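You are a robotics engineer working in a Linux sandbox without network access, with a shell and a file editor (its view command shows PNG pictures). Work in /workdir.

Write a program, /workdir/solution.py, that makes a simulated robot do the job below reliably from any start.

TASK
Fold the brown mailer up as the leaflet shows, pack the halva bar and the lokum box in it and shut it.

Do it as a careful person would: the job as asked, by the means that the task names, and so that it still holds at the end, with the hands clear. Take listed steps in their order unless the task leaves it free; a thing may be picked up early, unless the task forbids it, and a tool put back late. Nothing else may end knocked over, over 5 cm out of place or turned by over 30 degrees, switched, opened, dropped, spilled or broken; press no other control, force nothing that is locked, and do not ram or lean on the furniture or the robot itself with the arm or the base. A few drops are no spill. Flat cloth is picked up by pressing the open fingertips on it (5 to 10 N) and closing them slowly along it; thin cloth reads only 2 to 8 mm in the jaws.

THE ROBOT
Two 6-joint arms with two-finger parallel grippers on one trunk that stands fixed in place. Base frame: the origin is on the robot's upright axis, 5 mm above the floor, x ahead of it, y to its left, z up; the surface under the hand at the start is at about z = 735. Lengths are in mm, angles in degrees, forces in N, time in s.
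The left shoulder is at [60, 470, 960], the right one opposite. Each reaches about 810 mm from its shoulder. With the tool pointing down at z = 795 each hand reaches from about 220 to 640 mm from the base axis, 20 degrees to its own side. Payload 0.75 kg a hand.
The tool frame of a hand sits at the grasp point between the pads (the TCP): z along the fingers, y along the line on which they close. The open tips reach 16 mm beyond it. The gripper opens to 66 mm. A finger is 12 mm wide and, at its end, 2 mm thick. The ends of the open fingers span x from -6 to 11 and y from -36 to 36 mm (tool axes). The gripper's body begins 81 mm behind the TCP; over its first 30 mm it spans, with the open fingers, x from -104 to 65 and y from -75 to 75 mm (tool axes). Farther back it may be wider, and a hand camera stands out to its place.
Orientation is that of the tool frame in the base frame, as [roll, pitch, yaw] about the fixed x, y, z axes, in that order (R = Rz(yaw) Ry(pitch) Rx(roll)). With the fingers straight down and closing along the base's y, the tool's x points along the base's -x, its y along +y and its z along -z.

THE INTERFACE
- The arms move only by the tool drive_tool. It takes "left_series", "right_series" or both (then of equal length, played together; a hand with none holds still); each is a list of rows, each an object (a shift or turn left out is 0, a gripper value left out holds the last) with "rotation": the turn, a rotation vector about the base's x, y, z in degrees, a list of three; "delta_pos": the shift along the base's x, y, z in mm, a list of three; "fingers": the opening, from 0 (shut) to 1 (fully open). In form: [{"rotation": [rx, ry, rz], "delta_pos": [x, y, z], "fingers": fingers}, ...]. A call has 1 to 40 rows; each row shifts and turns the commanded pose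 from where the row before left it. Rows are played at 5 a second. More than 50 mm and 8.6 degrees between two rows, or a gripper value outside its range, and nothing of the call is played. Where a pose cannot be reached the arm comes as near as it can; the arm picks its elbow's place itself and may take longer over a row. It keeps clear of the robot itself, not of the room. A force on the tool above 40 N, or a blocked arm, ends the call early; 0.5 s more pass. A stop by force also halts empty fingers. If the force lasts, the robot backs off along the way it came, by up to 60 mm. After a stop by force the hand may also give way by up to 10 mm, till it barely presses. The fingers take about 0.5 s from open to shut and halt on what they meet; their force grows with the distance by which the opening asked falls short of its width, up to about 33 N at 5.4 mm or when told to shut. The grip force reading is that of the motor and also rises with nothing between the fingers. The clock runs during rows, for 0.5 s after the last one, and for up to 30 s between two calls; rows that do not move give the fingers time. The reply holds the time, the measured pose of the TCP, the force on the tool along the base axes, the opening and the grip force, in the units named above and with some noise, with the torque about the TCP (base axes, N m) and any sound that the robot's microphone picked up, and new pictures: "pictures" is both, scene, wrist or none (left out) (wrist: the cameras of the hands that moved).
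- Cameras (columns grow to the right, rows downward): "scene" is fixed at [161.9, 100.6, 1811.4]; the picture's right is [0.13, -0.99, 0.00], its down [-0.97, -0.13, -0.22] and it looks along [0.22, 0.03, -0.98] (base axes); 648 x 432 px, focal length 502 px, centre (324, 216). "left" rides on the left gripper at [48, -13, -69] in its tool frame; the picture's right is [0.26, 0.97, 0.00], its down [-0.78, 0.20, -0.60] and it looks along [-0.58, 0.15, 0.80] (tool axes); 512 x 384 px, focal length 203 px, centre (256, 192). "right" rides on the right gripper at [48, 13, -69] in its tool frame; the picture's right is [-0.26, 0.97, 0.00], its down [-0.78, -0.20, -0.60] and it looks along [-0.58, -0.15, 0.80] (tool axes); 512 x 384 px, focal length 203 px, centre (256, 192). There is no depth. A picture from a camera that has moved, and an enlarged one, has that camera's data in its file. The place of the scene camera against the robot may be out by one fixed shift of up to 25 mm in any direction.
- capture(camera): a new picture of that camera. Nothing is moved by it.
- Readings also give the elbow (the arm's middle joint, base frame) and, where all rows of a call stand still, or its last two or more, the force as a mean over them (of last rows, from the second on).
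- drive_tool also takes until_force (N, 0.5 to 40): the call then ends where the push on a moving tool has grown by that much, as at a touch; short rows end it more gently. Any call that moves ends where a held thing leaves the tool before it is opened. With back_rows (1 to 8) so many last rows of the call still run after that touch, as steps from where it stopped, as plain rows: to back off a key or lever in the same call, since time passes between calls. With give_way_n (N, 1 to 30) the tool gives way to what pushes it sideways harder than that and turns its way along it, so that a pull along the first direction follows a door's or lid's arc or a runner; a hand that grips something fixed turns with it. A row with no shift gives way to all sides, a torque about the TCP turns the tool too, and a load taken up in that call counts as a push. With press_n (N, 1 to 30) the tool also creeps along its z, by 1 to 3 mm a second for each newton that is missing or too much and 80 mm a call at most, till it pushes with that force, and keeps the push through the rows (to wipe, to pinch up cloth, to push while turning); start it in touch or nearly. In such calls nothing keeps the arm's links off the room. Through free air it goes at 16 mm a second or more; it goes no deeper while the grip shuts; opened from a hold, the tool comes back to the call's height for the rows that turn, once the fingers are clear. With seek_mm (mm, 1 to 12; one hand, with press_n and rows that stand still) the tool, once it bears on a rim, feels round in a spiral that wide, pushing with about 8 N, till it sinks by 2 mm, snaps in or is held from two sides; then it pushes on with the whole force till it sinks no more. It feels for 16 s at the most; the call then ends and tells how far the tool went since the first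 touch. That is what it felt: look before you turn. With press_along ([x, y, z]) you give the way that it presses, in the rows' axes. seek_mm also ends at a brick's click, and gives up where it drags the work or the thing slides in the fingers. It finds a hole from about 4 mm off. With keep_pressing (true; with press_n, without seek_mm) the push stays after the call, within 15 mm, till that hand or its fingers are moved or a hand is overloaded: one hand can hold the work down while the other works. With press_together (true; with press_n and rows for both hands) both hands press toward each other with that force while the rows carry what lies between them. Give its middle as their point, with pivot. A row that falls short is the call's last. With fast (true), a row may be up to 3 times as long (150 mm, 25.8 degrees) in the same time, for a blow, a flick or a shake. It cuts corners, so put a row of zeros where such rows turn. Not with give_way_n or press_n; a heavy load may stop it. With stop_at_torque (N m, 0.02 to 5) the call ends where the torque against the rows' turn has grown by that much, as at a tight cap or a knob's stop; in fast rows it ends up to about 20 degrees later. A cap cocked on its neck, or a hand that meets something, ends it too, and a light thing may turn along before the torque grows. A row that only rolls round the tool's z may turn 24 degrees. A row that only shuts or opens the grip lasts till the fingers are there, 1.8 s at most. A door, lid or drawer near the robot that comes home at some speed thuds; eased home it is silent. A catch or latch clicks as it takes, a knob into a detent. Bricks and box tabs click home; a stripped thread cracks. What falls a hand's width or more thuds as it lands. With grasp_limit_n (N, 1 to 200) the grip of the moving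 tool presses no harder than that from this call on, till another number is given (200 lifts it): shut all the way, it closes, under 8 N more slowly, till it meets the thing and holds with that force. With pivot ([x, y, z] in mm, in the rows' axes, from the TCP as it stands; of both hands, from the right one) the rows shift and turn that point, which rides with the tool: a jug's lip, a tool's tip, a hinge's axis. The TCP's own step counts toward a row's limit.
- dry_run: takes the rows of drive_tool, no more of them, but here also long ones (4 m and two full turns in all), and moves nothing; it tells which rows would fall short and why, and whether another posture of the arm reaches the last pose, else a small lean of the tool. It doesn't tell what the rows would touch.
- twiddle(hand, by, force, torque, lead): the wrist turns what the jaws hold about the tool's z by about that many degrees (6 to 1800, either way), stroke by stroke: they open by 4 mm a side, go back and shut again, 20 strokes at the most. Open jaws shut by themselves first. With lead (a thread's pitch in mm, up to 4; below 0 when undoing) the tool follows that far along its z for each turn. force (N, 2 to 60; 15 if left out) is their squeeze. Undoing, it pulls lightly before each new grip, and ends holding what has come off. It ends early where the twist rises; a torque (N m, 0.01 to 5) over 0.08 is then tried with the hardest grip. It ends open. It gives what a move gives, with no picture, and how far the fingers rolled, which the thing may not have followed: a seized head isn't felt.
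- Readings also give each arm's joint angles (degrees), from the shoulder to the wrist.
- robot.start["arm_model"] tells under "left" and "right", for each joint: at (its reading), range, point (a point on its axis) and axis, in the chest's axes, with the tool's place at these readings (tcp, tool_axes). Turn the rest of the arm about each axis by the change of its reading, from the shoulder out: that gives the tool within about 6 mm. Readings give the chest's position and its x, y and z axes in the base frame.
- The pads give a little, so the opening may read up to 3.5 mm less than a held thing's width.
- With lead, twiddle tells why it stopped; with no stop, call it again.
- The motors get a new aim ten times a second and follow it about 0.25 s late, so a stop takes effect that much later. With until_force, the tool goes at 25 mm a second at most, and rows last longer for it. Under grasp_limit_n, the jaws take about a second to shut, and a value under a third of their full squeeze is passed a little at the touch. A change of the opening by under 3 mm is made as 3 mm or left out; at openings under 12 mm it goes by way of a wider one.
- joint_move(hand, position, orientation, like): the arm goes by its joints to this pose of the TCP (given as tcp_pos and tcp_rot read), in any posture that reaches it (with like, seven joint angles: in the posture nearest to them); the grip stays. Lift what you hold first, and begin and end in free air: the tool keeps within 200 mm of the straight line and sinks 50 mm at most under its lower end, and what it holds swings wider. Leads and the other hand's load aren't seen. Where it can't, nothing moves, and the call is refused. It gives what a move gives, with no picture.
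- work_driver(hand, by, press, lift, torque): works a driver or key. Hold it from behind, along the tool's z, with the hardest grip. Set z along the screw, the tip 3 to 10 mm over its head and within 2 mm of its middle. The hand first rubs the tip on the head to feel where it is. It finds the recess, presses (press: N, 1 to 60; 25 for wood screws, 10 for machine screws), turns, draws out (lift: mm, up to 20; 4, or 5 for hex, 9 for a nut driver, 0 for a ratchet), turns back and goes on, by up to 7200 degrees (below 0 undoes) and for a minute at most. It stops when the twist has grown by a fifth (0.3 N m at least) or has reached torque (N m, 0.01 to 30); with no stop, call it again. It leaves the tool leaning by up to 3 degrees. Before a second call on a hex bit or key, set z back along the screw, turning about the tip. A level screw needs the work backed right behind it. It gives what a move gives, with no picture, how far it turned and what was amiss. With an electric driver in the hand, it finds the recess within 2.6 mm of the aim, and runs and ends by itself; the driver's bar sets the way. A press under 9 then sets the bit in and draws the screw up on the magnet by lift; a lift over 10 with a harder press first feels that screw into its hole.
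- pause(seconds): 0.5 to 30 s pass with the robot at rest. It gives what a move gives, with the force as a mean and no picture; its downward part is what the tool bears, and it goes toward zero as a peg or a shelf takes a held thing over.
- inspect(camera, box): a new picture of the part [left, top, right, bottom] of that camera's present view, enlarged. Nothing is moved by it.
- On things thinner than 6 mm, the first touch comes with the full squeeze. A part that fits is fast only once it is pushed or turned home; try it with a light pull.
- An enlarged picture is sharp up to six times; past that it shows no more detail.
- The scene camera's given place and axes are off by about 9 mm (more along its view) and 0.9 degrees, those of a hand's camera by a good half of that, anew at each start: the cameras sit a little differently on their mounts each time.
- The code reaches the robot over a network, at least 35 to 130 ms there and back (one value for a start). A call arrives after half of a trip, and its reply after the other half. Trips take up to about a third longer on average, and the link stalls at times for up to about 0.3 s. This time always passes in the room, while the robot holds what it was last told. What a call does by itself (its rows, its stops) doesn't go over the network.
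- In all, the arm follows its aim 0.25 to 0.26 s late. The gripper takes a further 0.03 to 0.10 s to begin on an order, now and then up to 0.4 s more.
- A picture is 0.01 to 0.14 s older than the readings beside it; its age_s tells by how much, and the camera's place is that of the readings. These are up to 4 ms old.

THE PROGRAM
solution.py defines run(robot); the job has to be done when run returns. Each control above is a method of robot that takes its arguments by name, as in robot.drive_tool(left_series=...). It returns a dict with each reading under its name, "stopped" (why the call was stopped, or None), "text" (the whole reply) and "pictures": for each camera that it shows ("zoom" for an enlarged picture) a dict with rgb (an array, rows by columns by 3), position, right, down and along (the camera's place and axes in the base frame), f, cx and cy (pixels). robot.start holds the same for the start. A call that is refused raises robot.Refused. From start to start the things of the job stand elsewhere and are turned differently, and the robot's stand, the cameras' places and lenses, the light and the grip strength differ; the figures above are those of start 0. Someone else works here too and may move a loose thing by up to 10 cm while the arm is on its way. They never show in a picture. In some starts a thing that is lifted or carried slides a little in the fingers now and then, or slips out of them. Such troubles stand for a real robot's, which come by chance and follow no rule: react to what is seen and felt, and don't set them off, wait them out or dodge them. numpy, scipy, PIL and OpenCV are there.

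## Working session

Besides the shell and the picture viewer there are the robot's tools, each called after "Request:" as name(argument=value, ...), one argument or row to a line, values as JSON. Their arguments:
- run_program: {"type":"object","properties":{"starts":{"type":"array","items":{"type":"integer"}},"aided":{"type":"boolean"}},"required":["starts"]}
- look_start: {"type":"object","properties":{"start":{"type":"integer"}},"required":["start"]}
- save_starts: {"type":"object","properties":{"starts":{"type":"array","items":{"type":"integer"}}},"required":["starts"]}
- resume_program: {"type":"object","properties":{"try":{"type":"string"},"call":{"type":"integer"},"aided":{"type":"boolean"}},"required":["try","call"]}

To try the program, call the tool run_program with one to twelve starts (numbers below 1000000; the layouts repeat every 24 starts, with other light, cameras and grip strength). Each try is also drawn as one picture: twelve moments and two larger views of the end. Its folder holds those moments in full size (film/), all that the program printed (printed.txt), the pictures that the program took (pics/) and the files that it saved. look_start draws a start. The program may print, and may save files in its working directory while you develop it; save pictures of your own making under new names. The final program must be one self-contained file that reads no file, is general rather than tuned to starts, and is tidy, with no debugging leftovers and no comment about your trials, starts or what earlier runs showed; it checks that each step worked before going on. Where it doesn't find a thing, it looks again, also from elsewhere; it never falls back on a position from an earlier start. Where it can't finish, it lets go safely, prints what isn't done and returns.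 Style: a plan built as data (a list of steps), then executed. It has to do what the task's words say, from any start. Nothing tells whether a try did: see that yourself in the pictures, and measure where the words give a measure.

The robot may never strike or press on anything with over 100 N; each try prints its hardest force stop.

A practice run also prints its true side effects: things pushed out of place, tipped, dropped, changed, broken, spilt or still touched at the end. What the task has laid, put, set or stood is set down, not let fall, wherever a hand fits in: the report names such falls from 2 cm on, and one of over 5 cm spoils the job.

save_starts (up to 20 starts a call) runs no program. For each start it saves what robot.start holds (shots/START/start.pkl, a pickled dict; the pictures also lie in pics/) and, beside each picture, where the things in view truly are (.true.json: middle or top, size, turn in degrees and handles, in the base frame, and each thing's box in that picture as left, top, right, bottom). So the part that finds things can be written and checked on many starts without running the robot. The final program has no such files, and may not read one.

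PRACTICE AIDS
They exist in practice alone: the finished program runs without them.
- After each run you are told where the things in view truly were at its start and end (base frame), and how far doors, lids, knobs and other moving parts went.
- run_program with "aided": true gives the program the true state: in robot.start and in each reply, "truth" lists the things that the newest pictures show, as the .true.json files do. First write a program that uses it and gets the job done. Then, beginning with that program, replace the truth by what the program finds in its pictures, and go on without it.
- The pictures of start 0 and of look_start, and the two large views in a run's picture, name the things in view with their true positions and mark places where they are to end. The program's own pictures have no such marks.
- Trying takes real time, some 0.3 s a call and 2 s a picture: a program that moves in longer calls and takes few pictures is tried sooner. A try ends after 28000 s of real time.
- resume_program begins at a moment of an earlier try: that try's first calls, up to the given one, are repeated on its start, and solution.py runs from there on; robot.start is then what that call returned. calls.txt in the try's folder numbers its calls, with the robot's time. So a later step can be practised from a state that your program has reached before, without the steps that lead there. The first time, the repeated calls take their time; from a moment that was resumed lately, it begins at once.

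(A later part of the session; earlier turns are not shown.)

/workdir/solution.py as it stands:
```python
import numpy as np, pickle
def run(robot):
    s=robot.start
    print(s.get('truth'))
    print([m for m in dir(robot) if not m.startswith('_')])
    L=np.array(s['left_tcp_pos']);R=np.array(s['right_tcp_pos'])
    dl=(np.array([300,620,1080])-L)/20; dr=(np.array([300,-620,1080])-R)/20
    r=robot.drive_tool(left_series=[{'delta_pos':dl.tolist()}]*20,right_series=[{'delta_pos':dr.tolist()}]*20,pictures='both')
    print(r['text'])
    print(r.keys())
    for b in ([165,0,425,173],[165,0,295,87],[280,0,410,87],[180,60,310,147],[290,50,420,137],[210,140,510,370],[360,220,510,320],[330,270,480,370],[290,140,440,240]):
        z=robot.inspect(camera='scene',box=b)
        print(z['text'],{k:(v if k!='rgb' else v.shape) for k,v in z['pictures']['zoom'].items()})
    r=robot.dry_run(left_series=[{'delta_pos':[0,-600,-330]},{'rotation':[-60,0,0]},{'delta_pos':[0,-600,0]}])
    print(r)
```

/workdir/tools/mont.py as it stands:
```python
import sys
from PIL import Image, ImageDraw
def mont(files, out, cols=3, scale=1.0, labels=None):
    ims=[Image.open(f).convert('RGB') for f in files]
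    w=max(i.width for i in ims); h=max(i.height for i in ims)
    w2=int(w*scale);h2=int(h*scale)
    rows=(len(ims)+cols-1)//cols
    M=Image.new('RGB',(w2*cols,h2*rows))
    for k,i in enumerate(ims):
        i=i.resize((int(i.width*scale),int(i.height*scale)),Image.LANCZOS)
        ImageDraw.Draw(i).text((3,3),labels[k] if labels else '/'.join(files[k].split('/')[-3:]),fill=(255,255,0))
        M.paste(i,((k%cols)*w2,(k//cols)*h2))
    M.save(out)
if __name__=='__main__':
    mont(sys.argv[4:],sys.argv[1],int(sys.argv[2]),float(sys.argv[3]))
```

Request:
run_program(
  starts=[5],
  aided=true,
)

```text
start 5: the program ran to its end; ended at 6 s after 11 calls; force stops 0; side effects: none; picture: runs/003_start5/film.png
truly, at the start (base frame, mm): brown mailer middle [339.0, -117.0, 736.0], turned -117.0 degrees; halva bar middle [584.0, 223.0, 743.0], turned -60.0 degrees; brown mailer inside top [343.0, -118.0, 737.0], turned -117.0 degrees; lokum box middle [501.0, -375.0, 744.0], turned 172.0 degrees; brown mailer left front ear middle [316.0, 31.0, 736.0], turned to -0.0 degrees (shut 90.0, open 0.0); brown mailer left wall top middle [414.0, 28.0, 736.0], turned to 0.0 degrees (shut 90.0, open 0.0); brown mailer left inner wall middle [429.0, 58.0, 736.0], turned to 0.0 degrees (shut 90.0, open 0.0); brown mailer left outer wall middle [398.0, -2.0, 736.0], turned to -0.0 degrees (shut 90.0, open 0.0); brown mailer right back ear middle [362.0, -265.0, 736.0], turned to 0.0 degrees (shut 90.0, open 0.0); brown mailer right lid wing middle [448.0, -295.0, 736.0], turned to 0.0 degrees (shut 90.0, open 0.0); brown mailer front wall middle [260.0, -76.0, 736.0], turned to 0.0 degrees (shut 90.0, open 0.0); brown mailer left back ear middle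 [473.0, -49.0, 736.0], turned to 0.0 degrees (shut 90.0, open 0.0); brown mailer back wall middle [419.0, -157.0, 736.0], turned to -0.0 degrees (shut 90.0, open 0.0); brown mailer lid middle [497.0, -198.0, 736.0], turned to -0.0 degrees (shut 90.0, open 0.0); brown mailer right outer wall middle [280.0, -231.0, 736.0], turned to -0.0 degrees (shut 90.0, open 0.0); brown mailer right wall top middle [265.0, -261.0, 736.0], turned to 0.0 degrees (shut 90.0, open 0.0)
truly, at the end (base frame, mm): brown mailer middle [339.0, -117.0, 736.0], turned -117.0 degrees; halva bar middle [584.0, 223.0, 743.0], turned -60.0 degrees; brown mailer inside top [343.0, -118.0, 737.0], turned -117.0 degrees; lokum box middle [501.0, -375.0, 744.0], turned 172.0 degrees
truly, parts that move: brown mailer left front ear turns from 90 (shut) to 0 (open) degrees: -0 at the start, -0 to -0 on the way, -0 at the end; brown mailer left wall top turns from 90 (shut) to 0 (open) degrees: 0 at the start, 0 to 0 on the way, 0 at the end; brown mailer left inner wall turns from 90 (shut) to 0 (open) degrees: 0 at the start, 0 to 0 on the way, 0 at the end; brown mailer left outer wall turns from 90 (shut) to 0 (open) degrees: -0 at the start, -0 to -0 on the way, -0 at the end; brown mailer right back ear turns from 90 (shut) to 0 (open) degrees: 0 at the start, 0 to 0 on the way, 0 at the end; brown mailer right lid wing turns from 90 (shut) to 0 (open) degrees: 0 at the start, 0 to 0 on the way, 0 at the end; brown mailer front wall turns from 90 (shut) to 0 (open) degrees: 0 at the start, 0 to 0 on the way, 0 at the end; brown mailer left back ear turns from 90 (shut) to 0 (open) degrees: 0 at the start, 0 to 0 on the way, 0 at the end
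6.3, 'cy': 774.6, 'age_s': 0.04, 'rgb': (432, 648, 3)}
4.97 times; it has an f, cx and cy of its own {'position': array([  90.3,   66.6, 1680.9]), 'right': array([-0.3982, -0.9173,  0.    ]), 'down': array([-0.8319,  0.3611, -0.4214]), 'along': array([ 0.3865, -0.1678, -0.9069]), 'f': 2623.1, 'cx': 170.1, 'cy': 824.3, 'age_s': 0.039, 'rgb': (432, 648, 3)}
1.88 times; it has an f, cx and cy of its own {'position': array([  90.3,   66.6, 1680.9]), 'right': array([-0.3982, -0.9173,  0.    ]), 'down': array([-0.8319,  0.3611, -0.4214]), 'along': array([ 0.3865, -0.1678, -0.9069]), 'f': 992.2, 'cx': 256.4, 'cy': 142.7, 'age_s': 0.039, 'rgb': (432, 648, 3)}
4.32 times; it has an f, cx and cy of its own {'position': array([  90.3,   66.6, 1680.9]), 'right': array([-0.3982, -0.9173,  0.    ]), 'down': array([-0.8319,  0.3611, -0.4214]), 'along': array([ 0.3865, -0.1678, -0.9069]), 'f': 2282.1, 'cx': -155.5, 'cy': -17.3, 'age_s': 0.028, 'rgb': (432, 648, 3)}
4.32 times; it has an f, cx and cy of its own {'position': array([  90.3,   66.6, 1680.9]), 'right': array([-0.3982, -0.9173,  0.    ]), 'down': array([-0.8319,  0.3611, -0.4214]), 'along': array([ 0.3865, -0.1678, -0.9069]), 'f': 2282.1, 'cx': -25.9, 'cy': -233.3, 'age_s': 0.028, 'rgb': (432, 648, 3)}
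4.32 times; it has an f, cx and cy of its own {'position': array([  90.3,   66.6, 1680.9]), 'right': array([-0.3982, -0.9173,  0.    ]), 'down': array([-0.8319,  0.3611, -0.4214]), 'along': array([ 0.3865, -0.1678, -0.9069]), 'f': 2282.1, 'cx': 146.9, 'cy': 328.3, 'age_s': 0.051, 'rgb': (432, 648, 3)}
{'stopped': None, 'text': 'left hand would fall short: row 3 (row 3: joint 2 at its end (1 is at the shoulder); short by 366.0 mm and 0.0 degrees; no clear posture reaches the last pose from here)', 'left hand would fall short': 'row 3 (row 3: joint 2 at its end (1 is at the shoulder); short by 366.0 mm and 0.0 degrees; no clear posture reaches the last pose from here)', 'truth': [{'name': 'brown mailer', 'centre': [339.0, -117.0, 736.0], 'size': [196.0, 118.0, 3.0], 'yaw': -117.0, 'tilt': 0, 'foot_top_z': [734.0, 737.0]}, {'name': 'halva bar', 'centre': [584.0, 223.0, 743.0], 'size': [110.0, 45.0, 18.0], 'yaw': -60.0, 'tilt': 0, 'foot_top_z': [734.0, 752.0]}, {'name': 'brown mailer inside', 'top': [343.0, -118.0, 737.0], 'size': [152.0, 91.0], 'yaw': -117.0}, {'name': 'lokum box', 'centre': [501.0, -375.0, 744.0], 'size': [100.0, 48.0, 19.0], 'yaw': 172.0, 'tilt': 0, 'foot_top_z': [734.0, 753.0]}], 'pictures': {}}
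```

```bash
cd /workdir; ls -R runs/003_start5; cat runs/003_start5/calls.txt | cut -c1-300; sed -n 2,24p runs/003_start5/printed.txt | cut -c1-600; P=runs/003_start5/pics; python3 tools/mont.py view/a.png 3 1 $(ls $P/*zoom*.png)
```

```text
runs/003_start5:
calls.txt
film
film.png
pics
printed.txt
solution.py

runs/003_start5/film:
00_0s.png
01_0s.png
02_0s.png
03_5s.png
04_5s.png
05_5s.png
06_5s.png
07_5s.png
08_5s.png
09_6s.png
10_6s.png
11_6s.png

runs/003_start5/pics:
000_left.json
000_left.png
000_right.json
000_right.png
000_scene.json
000_scene.png
001_left.json
001_left.png
001_right.json
001_right.png
001_scene.json
001_scene.png
002_zoom.json
002_zoom.png
003_zoom.json
003_zoom.png
004_zoom.json
004_zoom.png
005_zoom.json
005_zoom.png
006_zoom.json
006_zoom.png
007_zoom.json
007_zoom.png
008_zoom.json
008_zoom.png
009_zoom.json
009_zoom.png
010_zoom.json
010_zoom.png
1 4.6 s drive_tool
2 4.7 s inspect
3 4.8 s inspect
4 4.9 s inspect
5 5.0 s inspect
6 5.1 s inspect
7 5.2 s inspect
8 5.3 s inspect
9 5.4 s inspect
10 5.5 s inspect
11 5.5 s dry_run
['Refused', 'start']
time_s: 4.6
left_tcp_pos: [295.7, 614.6, 1085.5]
left_tcp_rot: [-179.3, -0.9, 179.8]
left_ft_force: [-4.4, -3.9, -4.1]
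left_ft_torque: [0.05, -0.08, 0.08]
left_width: 66.1
left_finger_force: 0.0
left_joint angles: [-31.6, -14.7, 0.0, 100.9, 0.1, 95.0, -31.9]
left_elbow: [44.0, 460.0, 1264.9]
right_tcp_pos: [300.2, -617.2, 1081.9]
right_tcp_rot: [179.4, -1.2, -179.9]
right_ft_force: [-5.0, 3.7, -4.6]
right_ft_torque: [-0.02, -0.15, -0.11]
right_width: 66.1
right_finger_force: 0.0
right_joint angles: [-31.5, -13.7, 0.0, 100.6, -0.1, 94.4, -31.6]
right_elbow: [49.1, -462.8, 1266.1]
left joints allow a turn about the tool's z of: [140.0, -200.0]
right joints allow a turn about the tool's z of: [200.0, -140.0]
chest position: [-0.0, 0.0, 959.9]
chest axes: [[1.0, 0.0, 0.0], [0.0, 1.0, 0.0], [0.0, 0.0, 1.0]]
dict_keys(['stopped', 'text', 'time_s', 'left_tcp_pos', 'left_tcp_rot', 'left_ft_force', 'left_ft_torque', 'left_width', 'left_finger_force', 'left_joint angles', 'left_elbow', 'right_tcp_pos', 'right_tcp_rot', 'right_ft_force', 'right_ft_torque', 'right_width', 'right_finger_force', 'right_joint angles', 'right_elbow', "left joints allow a turn about the tool's z of", "right joints allow a turn about the tool's z of", 'chest position', 'chest axes', 'truth', 'pictures'])
```

View /workdir/view/a.png

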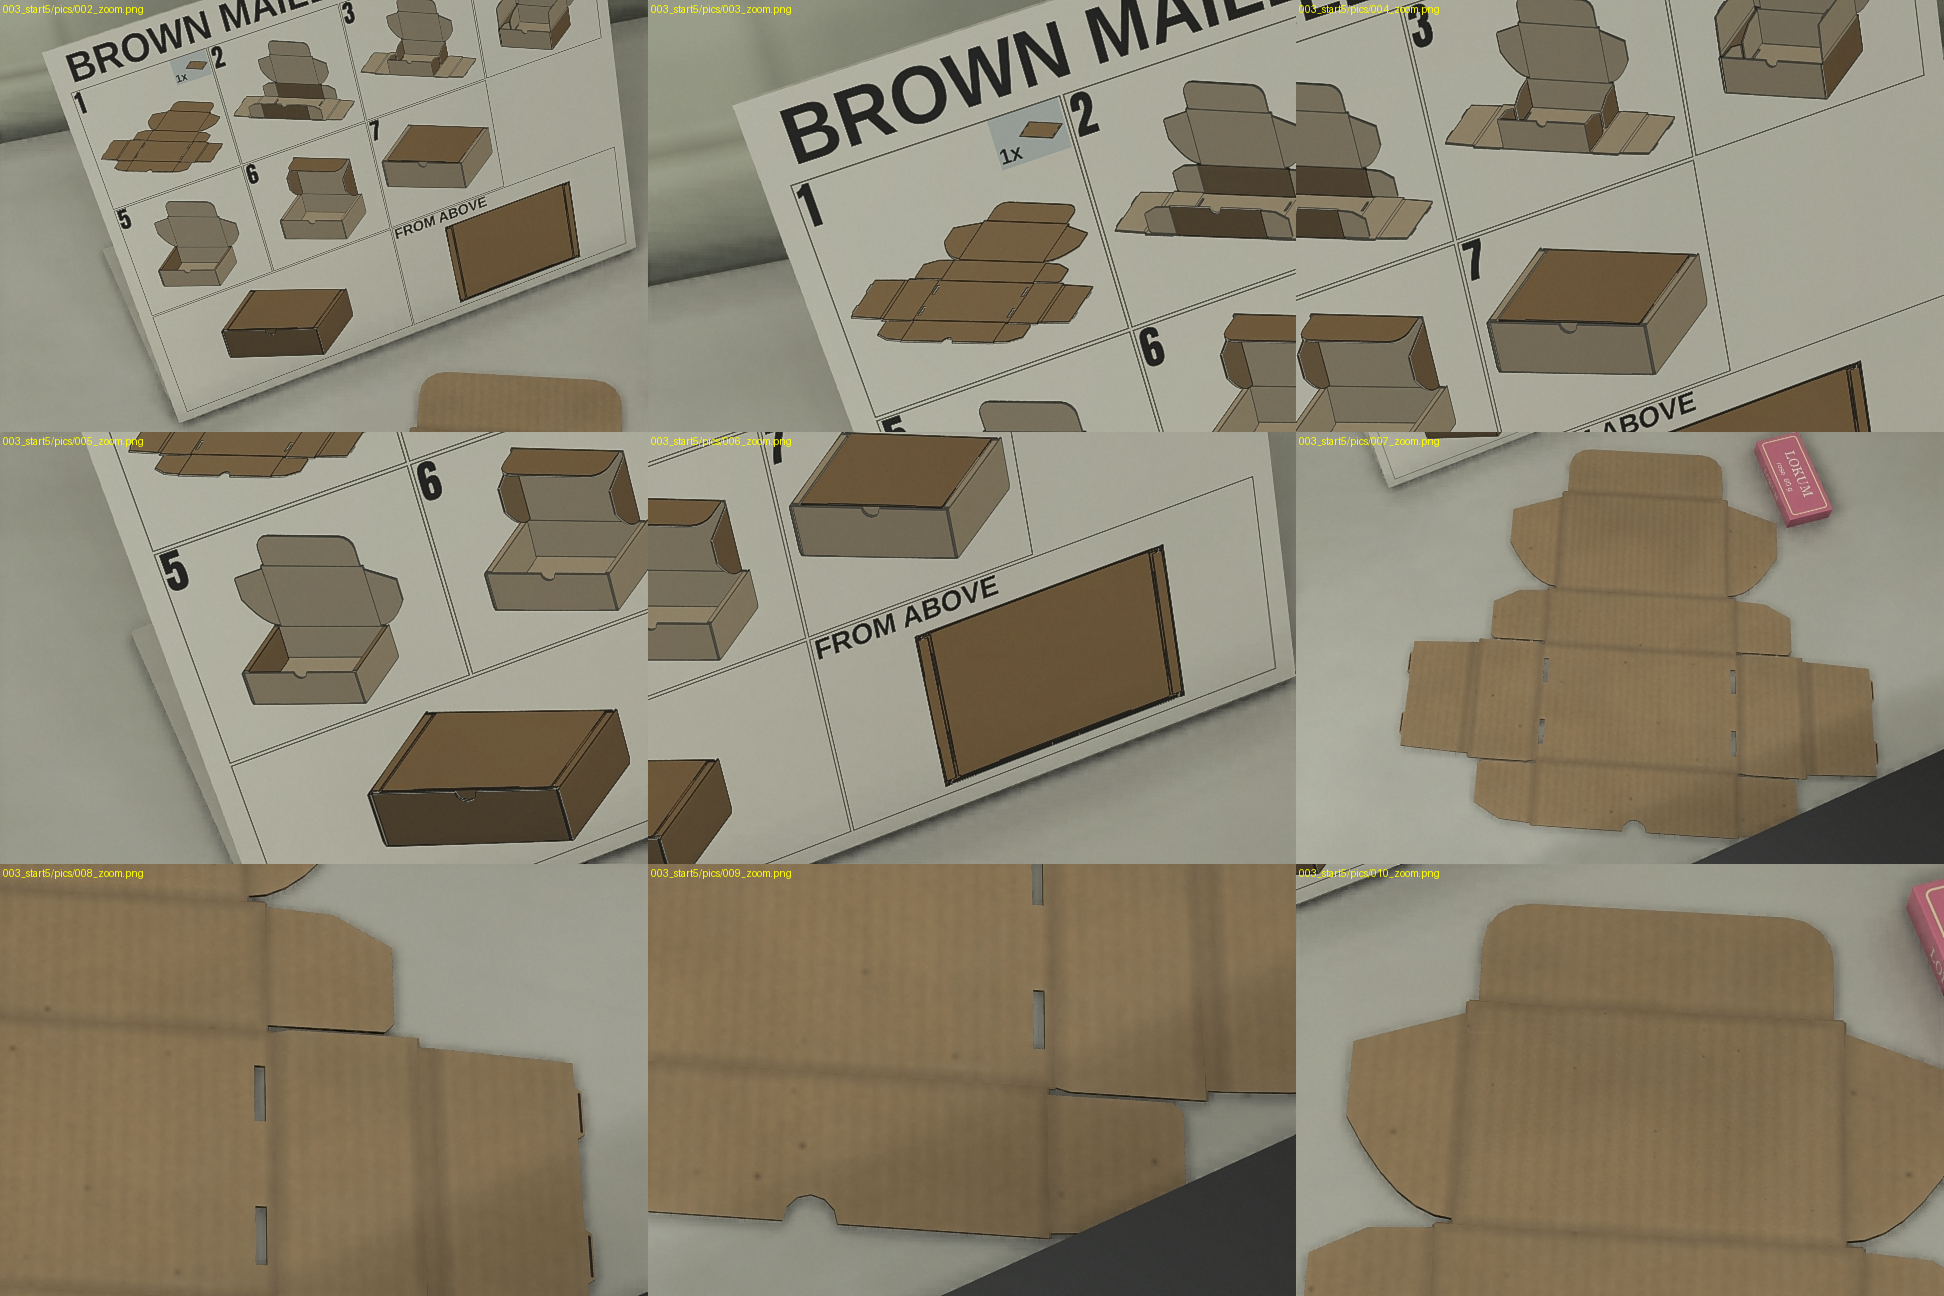

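View /workdir/runs/003_start5/film.png

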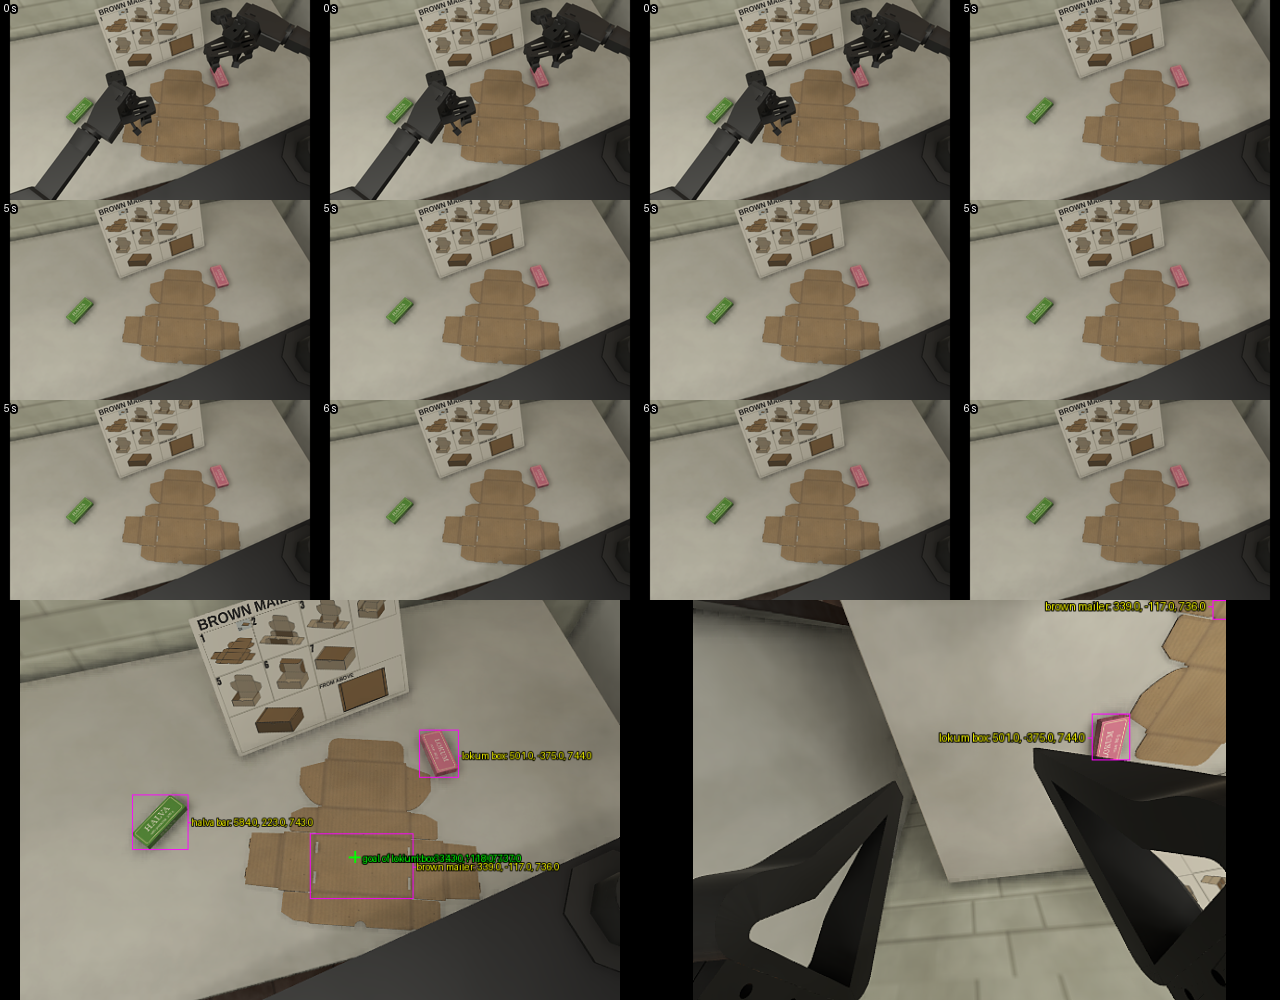

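```bash
cd /workdir; mkdir -p src exp; cat > src/kin.py <<'E'
import numpy as np
from scipy.spatial.transform import Rotation

SIDE = {'left': -1.0, 'right': 1.0}
UPPER, UPPER_BEND, FORE, HAND = np.hypot(300, 60), np.arctan2(60, 300), 300.0, 200.0
LIMITS = np.radians([[-175, 175], [-104, 70], [2, 178], [-175, 175], [-105, 126], [-175, 175]])

def rx(a):
    c, s = np.cos(a), np.sin(a)
    return np.array([[1, 0, 0], [0, c, -s], [0, s, c]])

def ry(a):
    c, s = np.cos(a), np.sin(a)
    return np.array([[c, 0, s], [0, 1, 0], [-s, 0, c]])

def rz(a):
    c, s = np.cos(a), np.sin(a)
    return np.array([[c, -s, 0], [s, c, 0], [0, 0, 1]])

def shoulder(side):
    return np.array([60.0, -470.0 * SIDE[side], 960.0])

def forward(side, q):
    s = SIDE[side]
    upper = rz(s * q[0]) @ ry(q[1])
    fore = upper @ ry(q[2])
    R = fore @ rz(s * q[3]) @ ry(q[4]) @ rz(s * q[5])
    return shoulder(side) + upper @ [60, 0, 300] + fore[:, 2] * FORE + R[:, 2] * HAND, R

def inverse(side, p, R, like=None):
    s = SIDE[side]
    w = p - R[:, 2] * HAND - shoulder(side)
    az, flat, d = np.arctan2(w[1], w[0]), np.hypot(w[0], w[1]), np.linalg.norm(w)
    bend = np.arccos(np.clip((d * d - UPPER ** 2 - FORE ** 2) / (2 * UPPER * FORE), -1, 1))
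    lean = np.arctan2(flat, w[2]) - np.arctan2(FORE * np.sin(bend), UPPER + FORE * np.cos(bend))
    M = (rz(az) @ ry(lean + bend)).T @ R
    a, b, c = np.arctan2(M[1, 2], M[0, 2]), np.arccos(np.clip(M[2, 2], -1, 1)), np.arctan2(M[2, 1], -M[2, 0])
    q = np.array([s * az, lean - UPPER_BEND, bend + UPPER_BEND, s * a, b, s * c])
    if like is not None:
        f = q.copy()
        f[3:] = q[3] - np.pi * np.sign(q[3]), -b, q[5] - np.pi * np.sign(q[5])
        if np.abs(f - like).sum() < np.abs(q - like).sum():
            return f
    return q
E
cat > exp/e1.py <<'E'
import pickle
def pose(r,h): return np.array(r[h+'_tcp_pos']), Rotation.from_euler('xyz',r[h+'_tcp_rot'],degrees=True).as_matrix()
class D:
    def __init__(s,robot):
        s.robot=robot; s.r=robot.start; s.cmd={h:pose(s.r,h) for h in SIDE}; s.log=[]
        s.note()
    def note(s,tag=''):
        s.log.append(dict(tag=tag,cmd=dict(s.cmd),r={k:v for k,v in s.r.items() if k!='pictures'}))
    def go(s,tg,step=30,fingers=None,tag='',**kw):
        n=1
        for h,(p,R) in tg.items():
            n=max(n,int(np.ceil(np.linalg.norm(p-s.cmd[h][0])/step)),int(np.ceil(np.degrees(Rotation.from_matrix(R@s.cmd[h][1].T).magnitude())/6)))
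        a={}
        for h,(p,R) in tg.items():
            row={'delta_pos':((p-s.cmd[h][0])/n).tolist(),'rotation':(Rotation.from_matrix(R@s.cmd[h][1].T).as_rotvec(degrees=True)/n).tolist()}
            if fingers is not None: row['fingers']=fingers
            a[h+'_series']=[row]*n
            s.cmd[h]=(np.array(p,float),R)
        s.r=s.robot.drive_tool(**a,**kw); s.note(tag)
        if s.r['stopped']: print('STOP',s.r['text'])
        for h in tg: print(tag,h,(pose(s.r,h)[0]-s.cmd[h][0]).round(1),s.r[h+'_ft_force'])
        return s.r
def proj(c,p):
    d=p-c['position']; z=d@c['along']; return np.array([c['cx']+c['f']*(d@c['right'])/z,c['cy']+c['f']*(d@c['down'])/z])
def run(robot):
    d=D(robot); A=np.array; DOWN=ry(np.pi); cam=robot.start['pictures']['scene']
    d.go({'left':(A([300,560,1080.]),DOWN),'right':(A([300,-560,1080.]),DOWN)},pictures='scene')
    def zoom(p,w):
        u=proj(cam,A(p,float)); return robot.inspect(camera='scene',box=[int(u[0]-w*1.5),int(u[1]-w),int(u[0]+w*1.5),int(u[1]+w)])
    zoom([370,0,738],115)
    for p in ([300,-150],[300,150],[480,-70],[480,70],[240,0]): zoom(p+[738],52)
    for k in range(3): d.go({'left':d.cmd['left']},tag='zero')
    for ax in range(3):
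        for sg in (1,-1,):
            for k in range(8):
                d.go({'left':(d.cmd['left'][0]+np.eye(3)[ax]*2*sg,DOWN)},tag=f'ax{ax}{sg}')
    rng=np.random.default_rng(0)
    for k in range(40):
        tg={}
        for h in SIDE:
            if k%4==0: tg[h]=(A([rng.uniform(280,450),-SIDE[h]*rng.uniform(130,260),rng.uniform(800,900)]),Rotation.from_rotvec(rng.normal(0,.2,3)+[SIDE[h]*.5,0,0]).as_matrix()@DOWN)
            else: tg[h]=(d.cmd[h][0]+rng.normal(0,8,3),Rotation.from_rotvec(rng.normal(0,.04,3)).as_matrix()@d.cmd[h][1])
        d.go(tg,tag='rand')
    d.go({'left':(A([300,560,1080.]),DOWN),'right':(A([300,-560,1080.]),DOWN)})
    H=rx(-np.pi/2)@DOWN
    for f,roll in ((1,0),(0,0),(0,45),(0,90),(1,90),(0,-90)):
        if roll==-90: d.go({'left':(A([420,120,900.]),H)})
        d.go({'left':(A([420,120,900.]),H@rz(np.radians(roll)))},fingers=f,tag='show')
        print(d.r['left_joint angles'])
        zoom([420,220,900],80); zoom([420,160,900],40)
    pickle.dump(d.log,open('log.pkl','wb'))
E
cat src/kin.py exp/e1.py > solution.py; python3 - <<'E'
import sys,pickle; sys.path.insert(0,'/workdir/src')
from kin import *
for s in range(4):
    d=pickle.load(open(f'/workdir/shots/{s}/start.pkl','rb'))
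    for h in SIDE:
        q=np.radians(np.delete(d[h+'_joint angles'],2)); p,R=forward(h,q)
        print((p-d[h+'_tcp_pos']).round(1), np.degrees(inverse(h,np.array(d[h+'_tcp_pos']),Rotation.from_euler('xyz',d[h+'_tcp_rot'],degrees=True).as_matrix())-q).round(2))
E
```

```text
[ 0.3  0.  -0.6] [ 0.02 -0.12  0.05  0.03 -0.04  0.01]
[-0.   0.6 -0.4] [-0.01 -0.17  0.22 -0.08 -0.09  0.08]
[ 0.5 -0.2 -0.7] [ 0.05 -0.19  0.21 -0.03 -0.06  0.05]
[-0.1  0.4 -0.2] [-0.04 -0.1   0.09 -0.06 -0.08  0.07]
[-0.2 -0.8 -0.3] [-0.05 -0.14  0.17 -0.06 -0.05  0.05]
[-0.4  0.3 -0.3] [-0.05 -0.07  0.04 -0.06 -0.08  0.04]
[ 0.4 -0.4 -0.7] [ 0.03 -0.18  0.12 -0.07 -0.01  0.03]
[ 0.3  0.8 -0.4] [ 0.01 -0.18  0.21 -0.08 -0.01  0.03]
```

Request:
run_program(
  starts=[16],
  aided=true,
)

```text
start 16: the program ran to its end; ended at 118 s after 118 calls; force stops 0; side effects: none; picture: runs/004_start16/film.png
truly, at the start (base frame, mm): brown mailer middle [293.0, -2.0, 738.0], turned -90.0 degrees; halva bar middle [266.0, 358.0, 745.0], turned -101.0 degrees; brown mailer inside top [297.0, -2.0, 739.0], turned -90.0 degrees; lokum box middle [466.0, -291.0, 746.0], turned -17.0 degrees; brown mailer right back ear middle [382.0, -123.0, 738.0], turned to 0.0 degrees (shut 90.0, open 0.0); brown mailer right outer wall middle [293.0, -131.0, 738.0], turned to -0.0 degrees (shut 90.0, open 0.0); brown mailer right wall top middle [294.0, -165.0, 738.0], turned to 0.0 degrees (shut 90.0, open 0.0); brown mailer right inner wall middle [294.0, -199.0, 738.0], turned to 0.0 degrees (shut 90.0, open 0.0); brown mailer back wall middle [382.0, -2.0, 738.0], turned to -0.0 degrees (shut 90.0, open 0.0); brown mailer right front ear middle [205.0, -124.0, 738.0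], turned to -0.0 degrees (shut 90.0, open 0.0); brown mailer right lid wing middle [472.0, -111.0, 738.0], turned to 0.0 degrees (shut 90.0, open 0.0); brown mailer lid middle [470.0, -2.0, 738.0], turned to -0.0 degrees (shut 90.0, open 0.0); brown mailer front wall middle [204.0, -3.0, 738.0], turned to 0.0 degrees (shut 90.0, open 0.0); brown mailer left back ear middle [380.0, 119.0, 738.0], turned to 0.0 degrees (shut 90.0, open 0.0); brown mailer left outer wall middle [292.0, 127.0, 738.0], turned to -0.0 degrees (shut 90.0, open 0.0); brown mailer left wall top middle [292.0, 160.0, 738.0], turned to 0.0 degrees (shut 90.0, open 0.0)
truly, at the end (base frame, mm): brown mailer middle [293.0, -2.0, 738.0], turned -90.0 degrees; halva bar middle [266.0, 358.0, 745.0], turned -101.0 degrees; brown mailer inside top [297.0, -2.0, 739.0], turned -90.0 degrees; lokum box middle [466.0, -291.0, 746.0], turned -17.0 degrees; brown mailer left lid wing middle [471.0, 108.0, 738.0], turned to 0.0 degrees (shut 90.0, open 0.0); brown mailer left back ear middle [380.0, 119.0, 738.0], turned to 0.0 degrees (shut 90.0, open 0.0); brown mailer lid middle [470.0, -2.0, 738.0], turned to -0.0 degrees (shut 90.0, open 0.0); brown mailer left outer wall middle [292.0, 127.0, 738.0], turned to -0.0 degrees (shut 90.0, open 0.0); brown mailer left wall top middle [292.0, 160.0, 738.0], turned to 0.0 degrees (shut 90.0, open 0.0); brown mailer back wall middle [382.0, -2.0, 738.0], turned to -0.0 degrees (shut 90.0, open 0.0); brown mailer left inner wall middle [292.0, 194.0, 738.0], turned to 0.0 degrees (shut 90.0, open 0.0); brown mailer tuck flap middle [554.0, -1.0, 738.0], turned to -0.0 degrees (shut 90.0, open 0.0); brown mailer left front ear middle [204.0, 118.0, 738.0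], turned to -0.0 degrees (shut 90.0, open 0.0); brown mailer right lid wing middle [472.0, -111.0, 738.0], turned to 0.0 degrees (shut 90.0, open 0.0); brown mailer right back ear middle [382.0, -123.0, 738.0], turned to 0.0 degrees (shut 90.0, open 0.0); brown mailer front wall middle [204.0, -3.0, 738.0], turned to 0.0 degrees (shut 90.0, open 0.0)
truly, parts that move: brown mailer right back ear turns from 90 (shut) to 0 (open) degrees: 0 at the start, 0 to 0 on the way, 0 at the end; brown mailer right outer wall turns from 90 (shut) to 0 (open) degrees: -0 at the start, -0 to -0 on the way, -0 at the end; brown mailer right wall top turns from 90 (shut) to 0 (open) degrees: 0 at the start, 0 to 0 on the way, 0 at the end; brown mailer right inner wall turns from 90 (shut) to 0 (open) degrees: 0 at the start, 0 to 0 on the way, 0 at the end; brown mailer back wall turns from 90 (shut) to 0 (open) degrees: -0 at the start, -0 to -0 on the way, -0 at the end; brown mailer right front ear turns from 90 (shut) to 0 (open) degrees: -0 at the start, -0 to -0 on the way, -0 at the end; brown mailer right lid wing turns from 90 (shut) to 0 (open) degrees: 0 at the start, 0 to 0 on the way, 0 at the end; brown mailer lid turns from 90 (shut) to 0 (open) degrees: -0 at the start, -0 to -0 on the way, -0 at the end
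, 2.6]
rand left [-0.7 12.1  1.6] [-5.8, 7.0, 1.2]
rand right [ 9.8  7.5 19.3] [0.5, -0.9, 0.8]
rand left [-3.6  6.   4.3] [-8.7, 2.1, 1.1]
rand right [ 2.2  7.8 16. ] [-5.9, -3.1, -0.2]
rand left [0.4 8.7 6.2] [-8.4, 4.5, -0.7]
rand right [ 7.9  7.3 18.9] [1.5, 0.9, 1.8]
rand left [1.5 5.9 2. ] [8.8, -3.3, -1.5]
rand right [ 3.   4.1 14.9] [-5.4, -4.0, 0.2]
rand left [-2.4  6.1  4.6] [-7.8, 3.4, -0.9]
rand right [ 8.1  7.8 20.1] [2.4, -0.2, 2.5]
rand left [0.6 7.1 2. ] [7.8, -3.3, -3.0]
rand right [ 1.9  7.4 16.4] [-6.5, -0.8, 0.7]
rand left [0.  3.8 7.7] [1.5, -1.2, 4.0]
rand right [ 5.  10.  14.9] [4.3, 2.1, -1.3]
rand left [-2.6  8.5  4. ] [-6.3, 3.8, 1.7]
rand right [ 7.9  5.5 11.4] [7.0, 3.1, -2.9]
rand left [-4.6  5.9  3.6] [-8.2, 2.5, 1.4]
rand right [3.4 8.8 9.2] [1.9, 2.4, -4.8]
rand left [0.6 5.8 9. ] [2.2, -0.5, 3.0]
rand right [ 3.2  3.1 15.3] [-6.9, -4.4, 1.9]
rand left [-6.7  7.   6. ] [-6.8, 1.8, 2.5]
rand right [ 0.6  9.3 14.7] [-8.1, -2.6, 1.3]
rand left [-2.1  5.9  2. ] [6.4, -2.2, -5.6]
rand right [ 5.5  9.  18.4] [0.6, 1.6, 3.9]
rand left [-5.1  7.1  6.7] [-4.2, 0.3, 3.5]
rand right [ 2.8  4.  17.2] [-7.7, -3.7, 2.2]
rand left [-2.8  9.4 -2.3] [-1.3, 1.1, -6.1]
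rand right [ 7.4  4.5 11.1] [6.8, 4.0, -3.7]
rand left [-3.3  9.4  2.9] [-6.5, 3.6, 0.6]
rand right [ 8.2  5.  16. ] [4.2, 3.5, -1.0]
rand left [-3.7  8.3  3.1] [-7.6, 3.0, 0.2]
rand right [ 7.7  8.2 19.4] [0.1, 0.4, 3.4]
rand left [-5.2  5.6 -3.5] [0.9, -1.4, -4.4]
rand right [ 4.   3.6 11.1] [-1.9, -1.8, -2.4]
rand left [-3.9 10.5  2.3] [-6.3, 5.2, 0.8]
rand right [1.3 6.9 5.9] [0.2, 0.7, -4.3]
rand left [-3.7  7.6  2.3] [-8.4, 3.1, 0.0]
rand right [4.6 6.1 8.2] [3.5, 1.7, -4.2]
rand left [-0.5  5.4 -1.9] [6.7, -5.4, -3.2]
rand right [8.  5.1 9.3] [7.7, 3.4, -3.1]
rand left [3.6 7.6 6.5] [1.8, 0.3, 3.7]
rand right [9.4 6.4 9.7] [8.1, 4.5, -3.0]
 left [3.8 1.3 4.9] [-4.9, -3.2, -4.6]
 right [ 6.5 12.2 17.5] [-5.9, 3.0, -4.8]
show left [1.3 9.2 3.1] [-6.0, 2.5, 4.3]
[21.5, 36.9, 0.0, 111.7, 108.9, 77.1, -61.5]
show left [3.3 9.2 3.5] [-3.5, 3.3, 1.9]
[21.5, 37.1, 0.0, 111.5, 109.4, 77.3, -61.7]
show left [2.1 7.8 1.9] [-6.7, 2.8, 3.4]
[21.7, 37.8, 0.0, 111.3, 109.9, 78.2, -106.8]
show left [1.  6.6 2.2] [-3.5, 1.8, 3.2]
[21.8, 38.4, 0.0, 110.7, 109.6, 79.2, -152.0]
show left [1.  6.6 2.2] [-4.1, 1.6, 3.1]
[21.8, 38.4, 0.0, 110.7, 109.6, 79.2, -152.2]
 left [ 3.   7.2 -4.6] [2.5, -0.5, -3.8]
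show left [-1.6  6.5 -4.4] [-3.4, 1.1, -2.7]
[21.8, 37.9, 0.0, 110.8, 107.4, 76.9, 28.7]
```

```bash
cd /workdir; R=runs/004_start16; ls $R; head -70 $R/printed.txt; python3 tools/mont.py view/a.png 3 1 $(ls $R/pics/*zoom*.png | tail -12)
```

```text
calls.txt
film
film.png
log.pkl
pics
printed.txt
solution.py
 left [-3.9 -2.4  1.9] [-5.9, -1.9, -5.1]
 right [-3.9  2.3  2.6] [-4.6, 2.3, -4.8]
zero left [-3.3 -2.5  1.9] [-4.8, -3.0, -5.6]
zero left [-3.3 -2.5  1.9] [-4.0, -3.4, -5.1]
zero left [-3.3 -2.5  1.9] [-4.7, -4.0, -5.5]
ax01 left [-3.7 -1.7  1.7] [-5.4, -1.4, -4.2]
ax01 left [-3.2 -0.7  0.8] [-6.3, -0.5, -5.0]
ax01 left [-3.1  0.   0.6] [-6.5, -0.6, -4.0]
ax01 left [-2.6  0.5  0.8] [-6.1, -1.0, -5.3]
ax01 left [-4.2  0.7  0.5] [-6.0, -0.4, -4.5]
ax01 left [-4.1  0.2  0.1] [-5.8, 0.3, -3.5]
ax01 left [-3.8  0.5  0.9] [-6.0, -1.5, -5.2]
ax01 left [-4.   0.8  1.3] [-5.7, -1.1, -5.5]
ax0-1 left [-1.9  0.5  1.3] [-2.7, 0.2, -3.0]
ax0-1 left [0.2 0.5 1.3] [0.7, 1.4, -0.8]
ax0-1 left [2.1 0.5 1.3] [3.4, 2.3, 0.8]
ax0-1 left [2.6 0.2 2.8] [6.7, 2.4, 4.1]
ax0-1 left [ 2.3 -0.2  3.7] [7.4, 0.4, 3.3]
ax0-1 left [ 2.2 -0.1  3.5] [6.1, 1.2, 3.7]
ax0-1 left [ 1.7 -0.8  2.6] [6.1, 0.6, 3.6]
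ax0-1 left [ 2.5 -1.2  2.4] [6.3, 0.8, 4.5]
ax11 left [ 0.9 -1.5  3. ] [3.1, -0.1, 2.5]
ax11 left [ 0.6 -2.5  3. ] [2.0, -0.8, 1.8]
ax11 left [-0.6 -1.7  2.9] [-1.7, -1.3, -0.4]
ax11 left [-1.2 -2.   2.8] [-2.5, -2.5, -1.3]
ax11 left [-1.2 -2.1  1.9] [-2.4, -3.0, -2.7]
ax11 left [-1.8 -1.4  1.6] [-3.5, -3.2, -3.7]
ax11 left [-1.8 -2.5  1. ] [-3.8, -3.1, -4.3]
ax11 left [-2.7 -1.8  0.1] [-5.3, -3.8, -5.2]
ax1-1 left [-2.1  0.5  1.1] [-2.6, -0.9, -3.0]
ax1-1 left [-1.8  1.9  0.9] [-1.7, 0.0, -1.3]
ax1-1 left [-2.   2.8  0.9] [-1.3, 1.1, -2.7]
ax1-1 left [-1.2  2.8  1. ] [3.0, 3.5, 1.0]
ax1-1 left [-0.8  3.1  1.8] [3.9, 3.2, 2.0]
ax1-1 left [0.1 2.5 1.8] [4.4, 3.2, 2.3]
ax1-1 left [0.1 3.3 2.9] [5.6, 3.3, 3.8]
ax1-1 left [0.7 2.6 2.8] [5.3, 4.3, 4.2]
ax21 left [-0.9  1.9  0.9] [2.0, 1.4, -0.7]
ax21 left [-1.5  1.5 -0.9] [0.3, 0.9, -3.7]
ax21 left [-2.5  0.9 -1.7] [-0.8, 1.4, -4.4]
ax21 left [-1.9  1.3 -0.7] [-2.7, 0.4, -5.3]
ax21 left [-1.6  0.7 -0.8] [-2.7, 0.5, -6.6]
ax21 left [-1.6  0.6 -0.7] [-4.2, -1.6, -5.5]
ax21 left [-1.6  0.8  0.1] [-4.4, -0.5, -5.8]
ax21 left [-1.8  0.6  0.4] [-3.4, -1.5, -4.8]
ax2-1 left [-0.8  1.2  2.5] [1.2, 1.5, 0.4]
ax2-1 left [0.6 1.6 4.3] [2.9, 3.1, 4.6]
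ax2-1 left [0.7 1.7 4.5] [3.9, 2.3, 4.1]
ax2-1 left [0.4 1.6 4.7] [5.4, 3.6, 4.8]
ax2-1 left [0.9 1.7 4. ] [5.1, 3.5, 4.0]
ax2-1 left [0.6 1.5 4.1] [5.9, 3.1, 4.9]
ax2-1 left [0.5 1.6 4.5] [5.7, 2.3, 4.3]
ax2-1 left [0.4 1.6 4. ] [5.4, 1.5, 3.1]
rand left [-5.2  8.2 -0.8] [-6.5, 3.6, 2.8]
rand right [-5.5 -4.5  2.2] [-4.2, -4.9, 2.1]
rand left [-1.   4.7  0.8] [3.9, -1.6, -0.2]
rand right [-2.8 -0.5  6.1] [0.9, 1.5, 3.7]
rand left [-2.7  0.5  4.7] [1.1, -1.0, 2.8]
rand right [-3.5  0.6  1.1] [4.8, 4.6, -0.5]
rand left [-2.1  5.  -3.5] [6.0, -4.0, -5.7]
rand right [-7.1 -1.1  3. ] [-6.7, -3.1, 0.6]
rand left [-0.3 -0.5 -0.1] [5.3, -3.3, -3.5]
rand right [0.9 0.1 0.3] [5.7, 4.4, -2.7]
rand left [-4.9  4.9 -3.4] [-1.0, 1.2, -6.3]
rand right [-2.  -4.1  2.2] [-3.7, -5.5, 1.3]
rand left [-7.1  3.5 -4.2] [-1.3, -0.2, -3.7]
rand right [-3.4 -3.9  2. ] [-3.9, -6.2, 2.3]
rand left [-0.   1.9  3.2] [6.6, -2.7, -2.9]
rand right [-1.2 -4.6  2.5] [-4.0, -5.4, 1.9]
rand left [-7.9  1.6  3.2] [-8.1, 1.3, 1.7]
```

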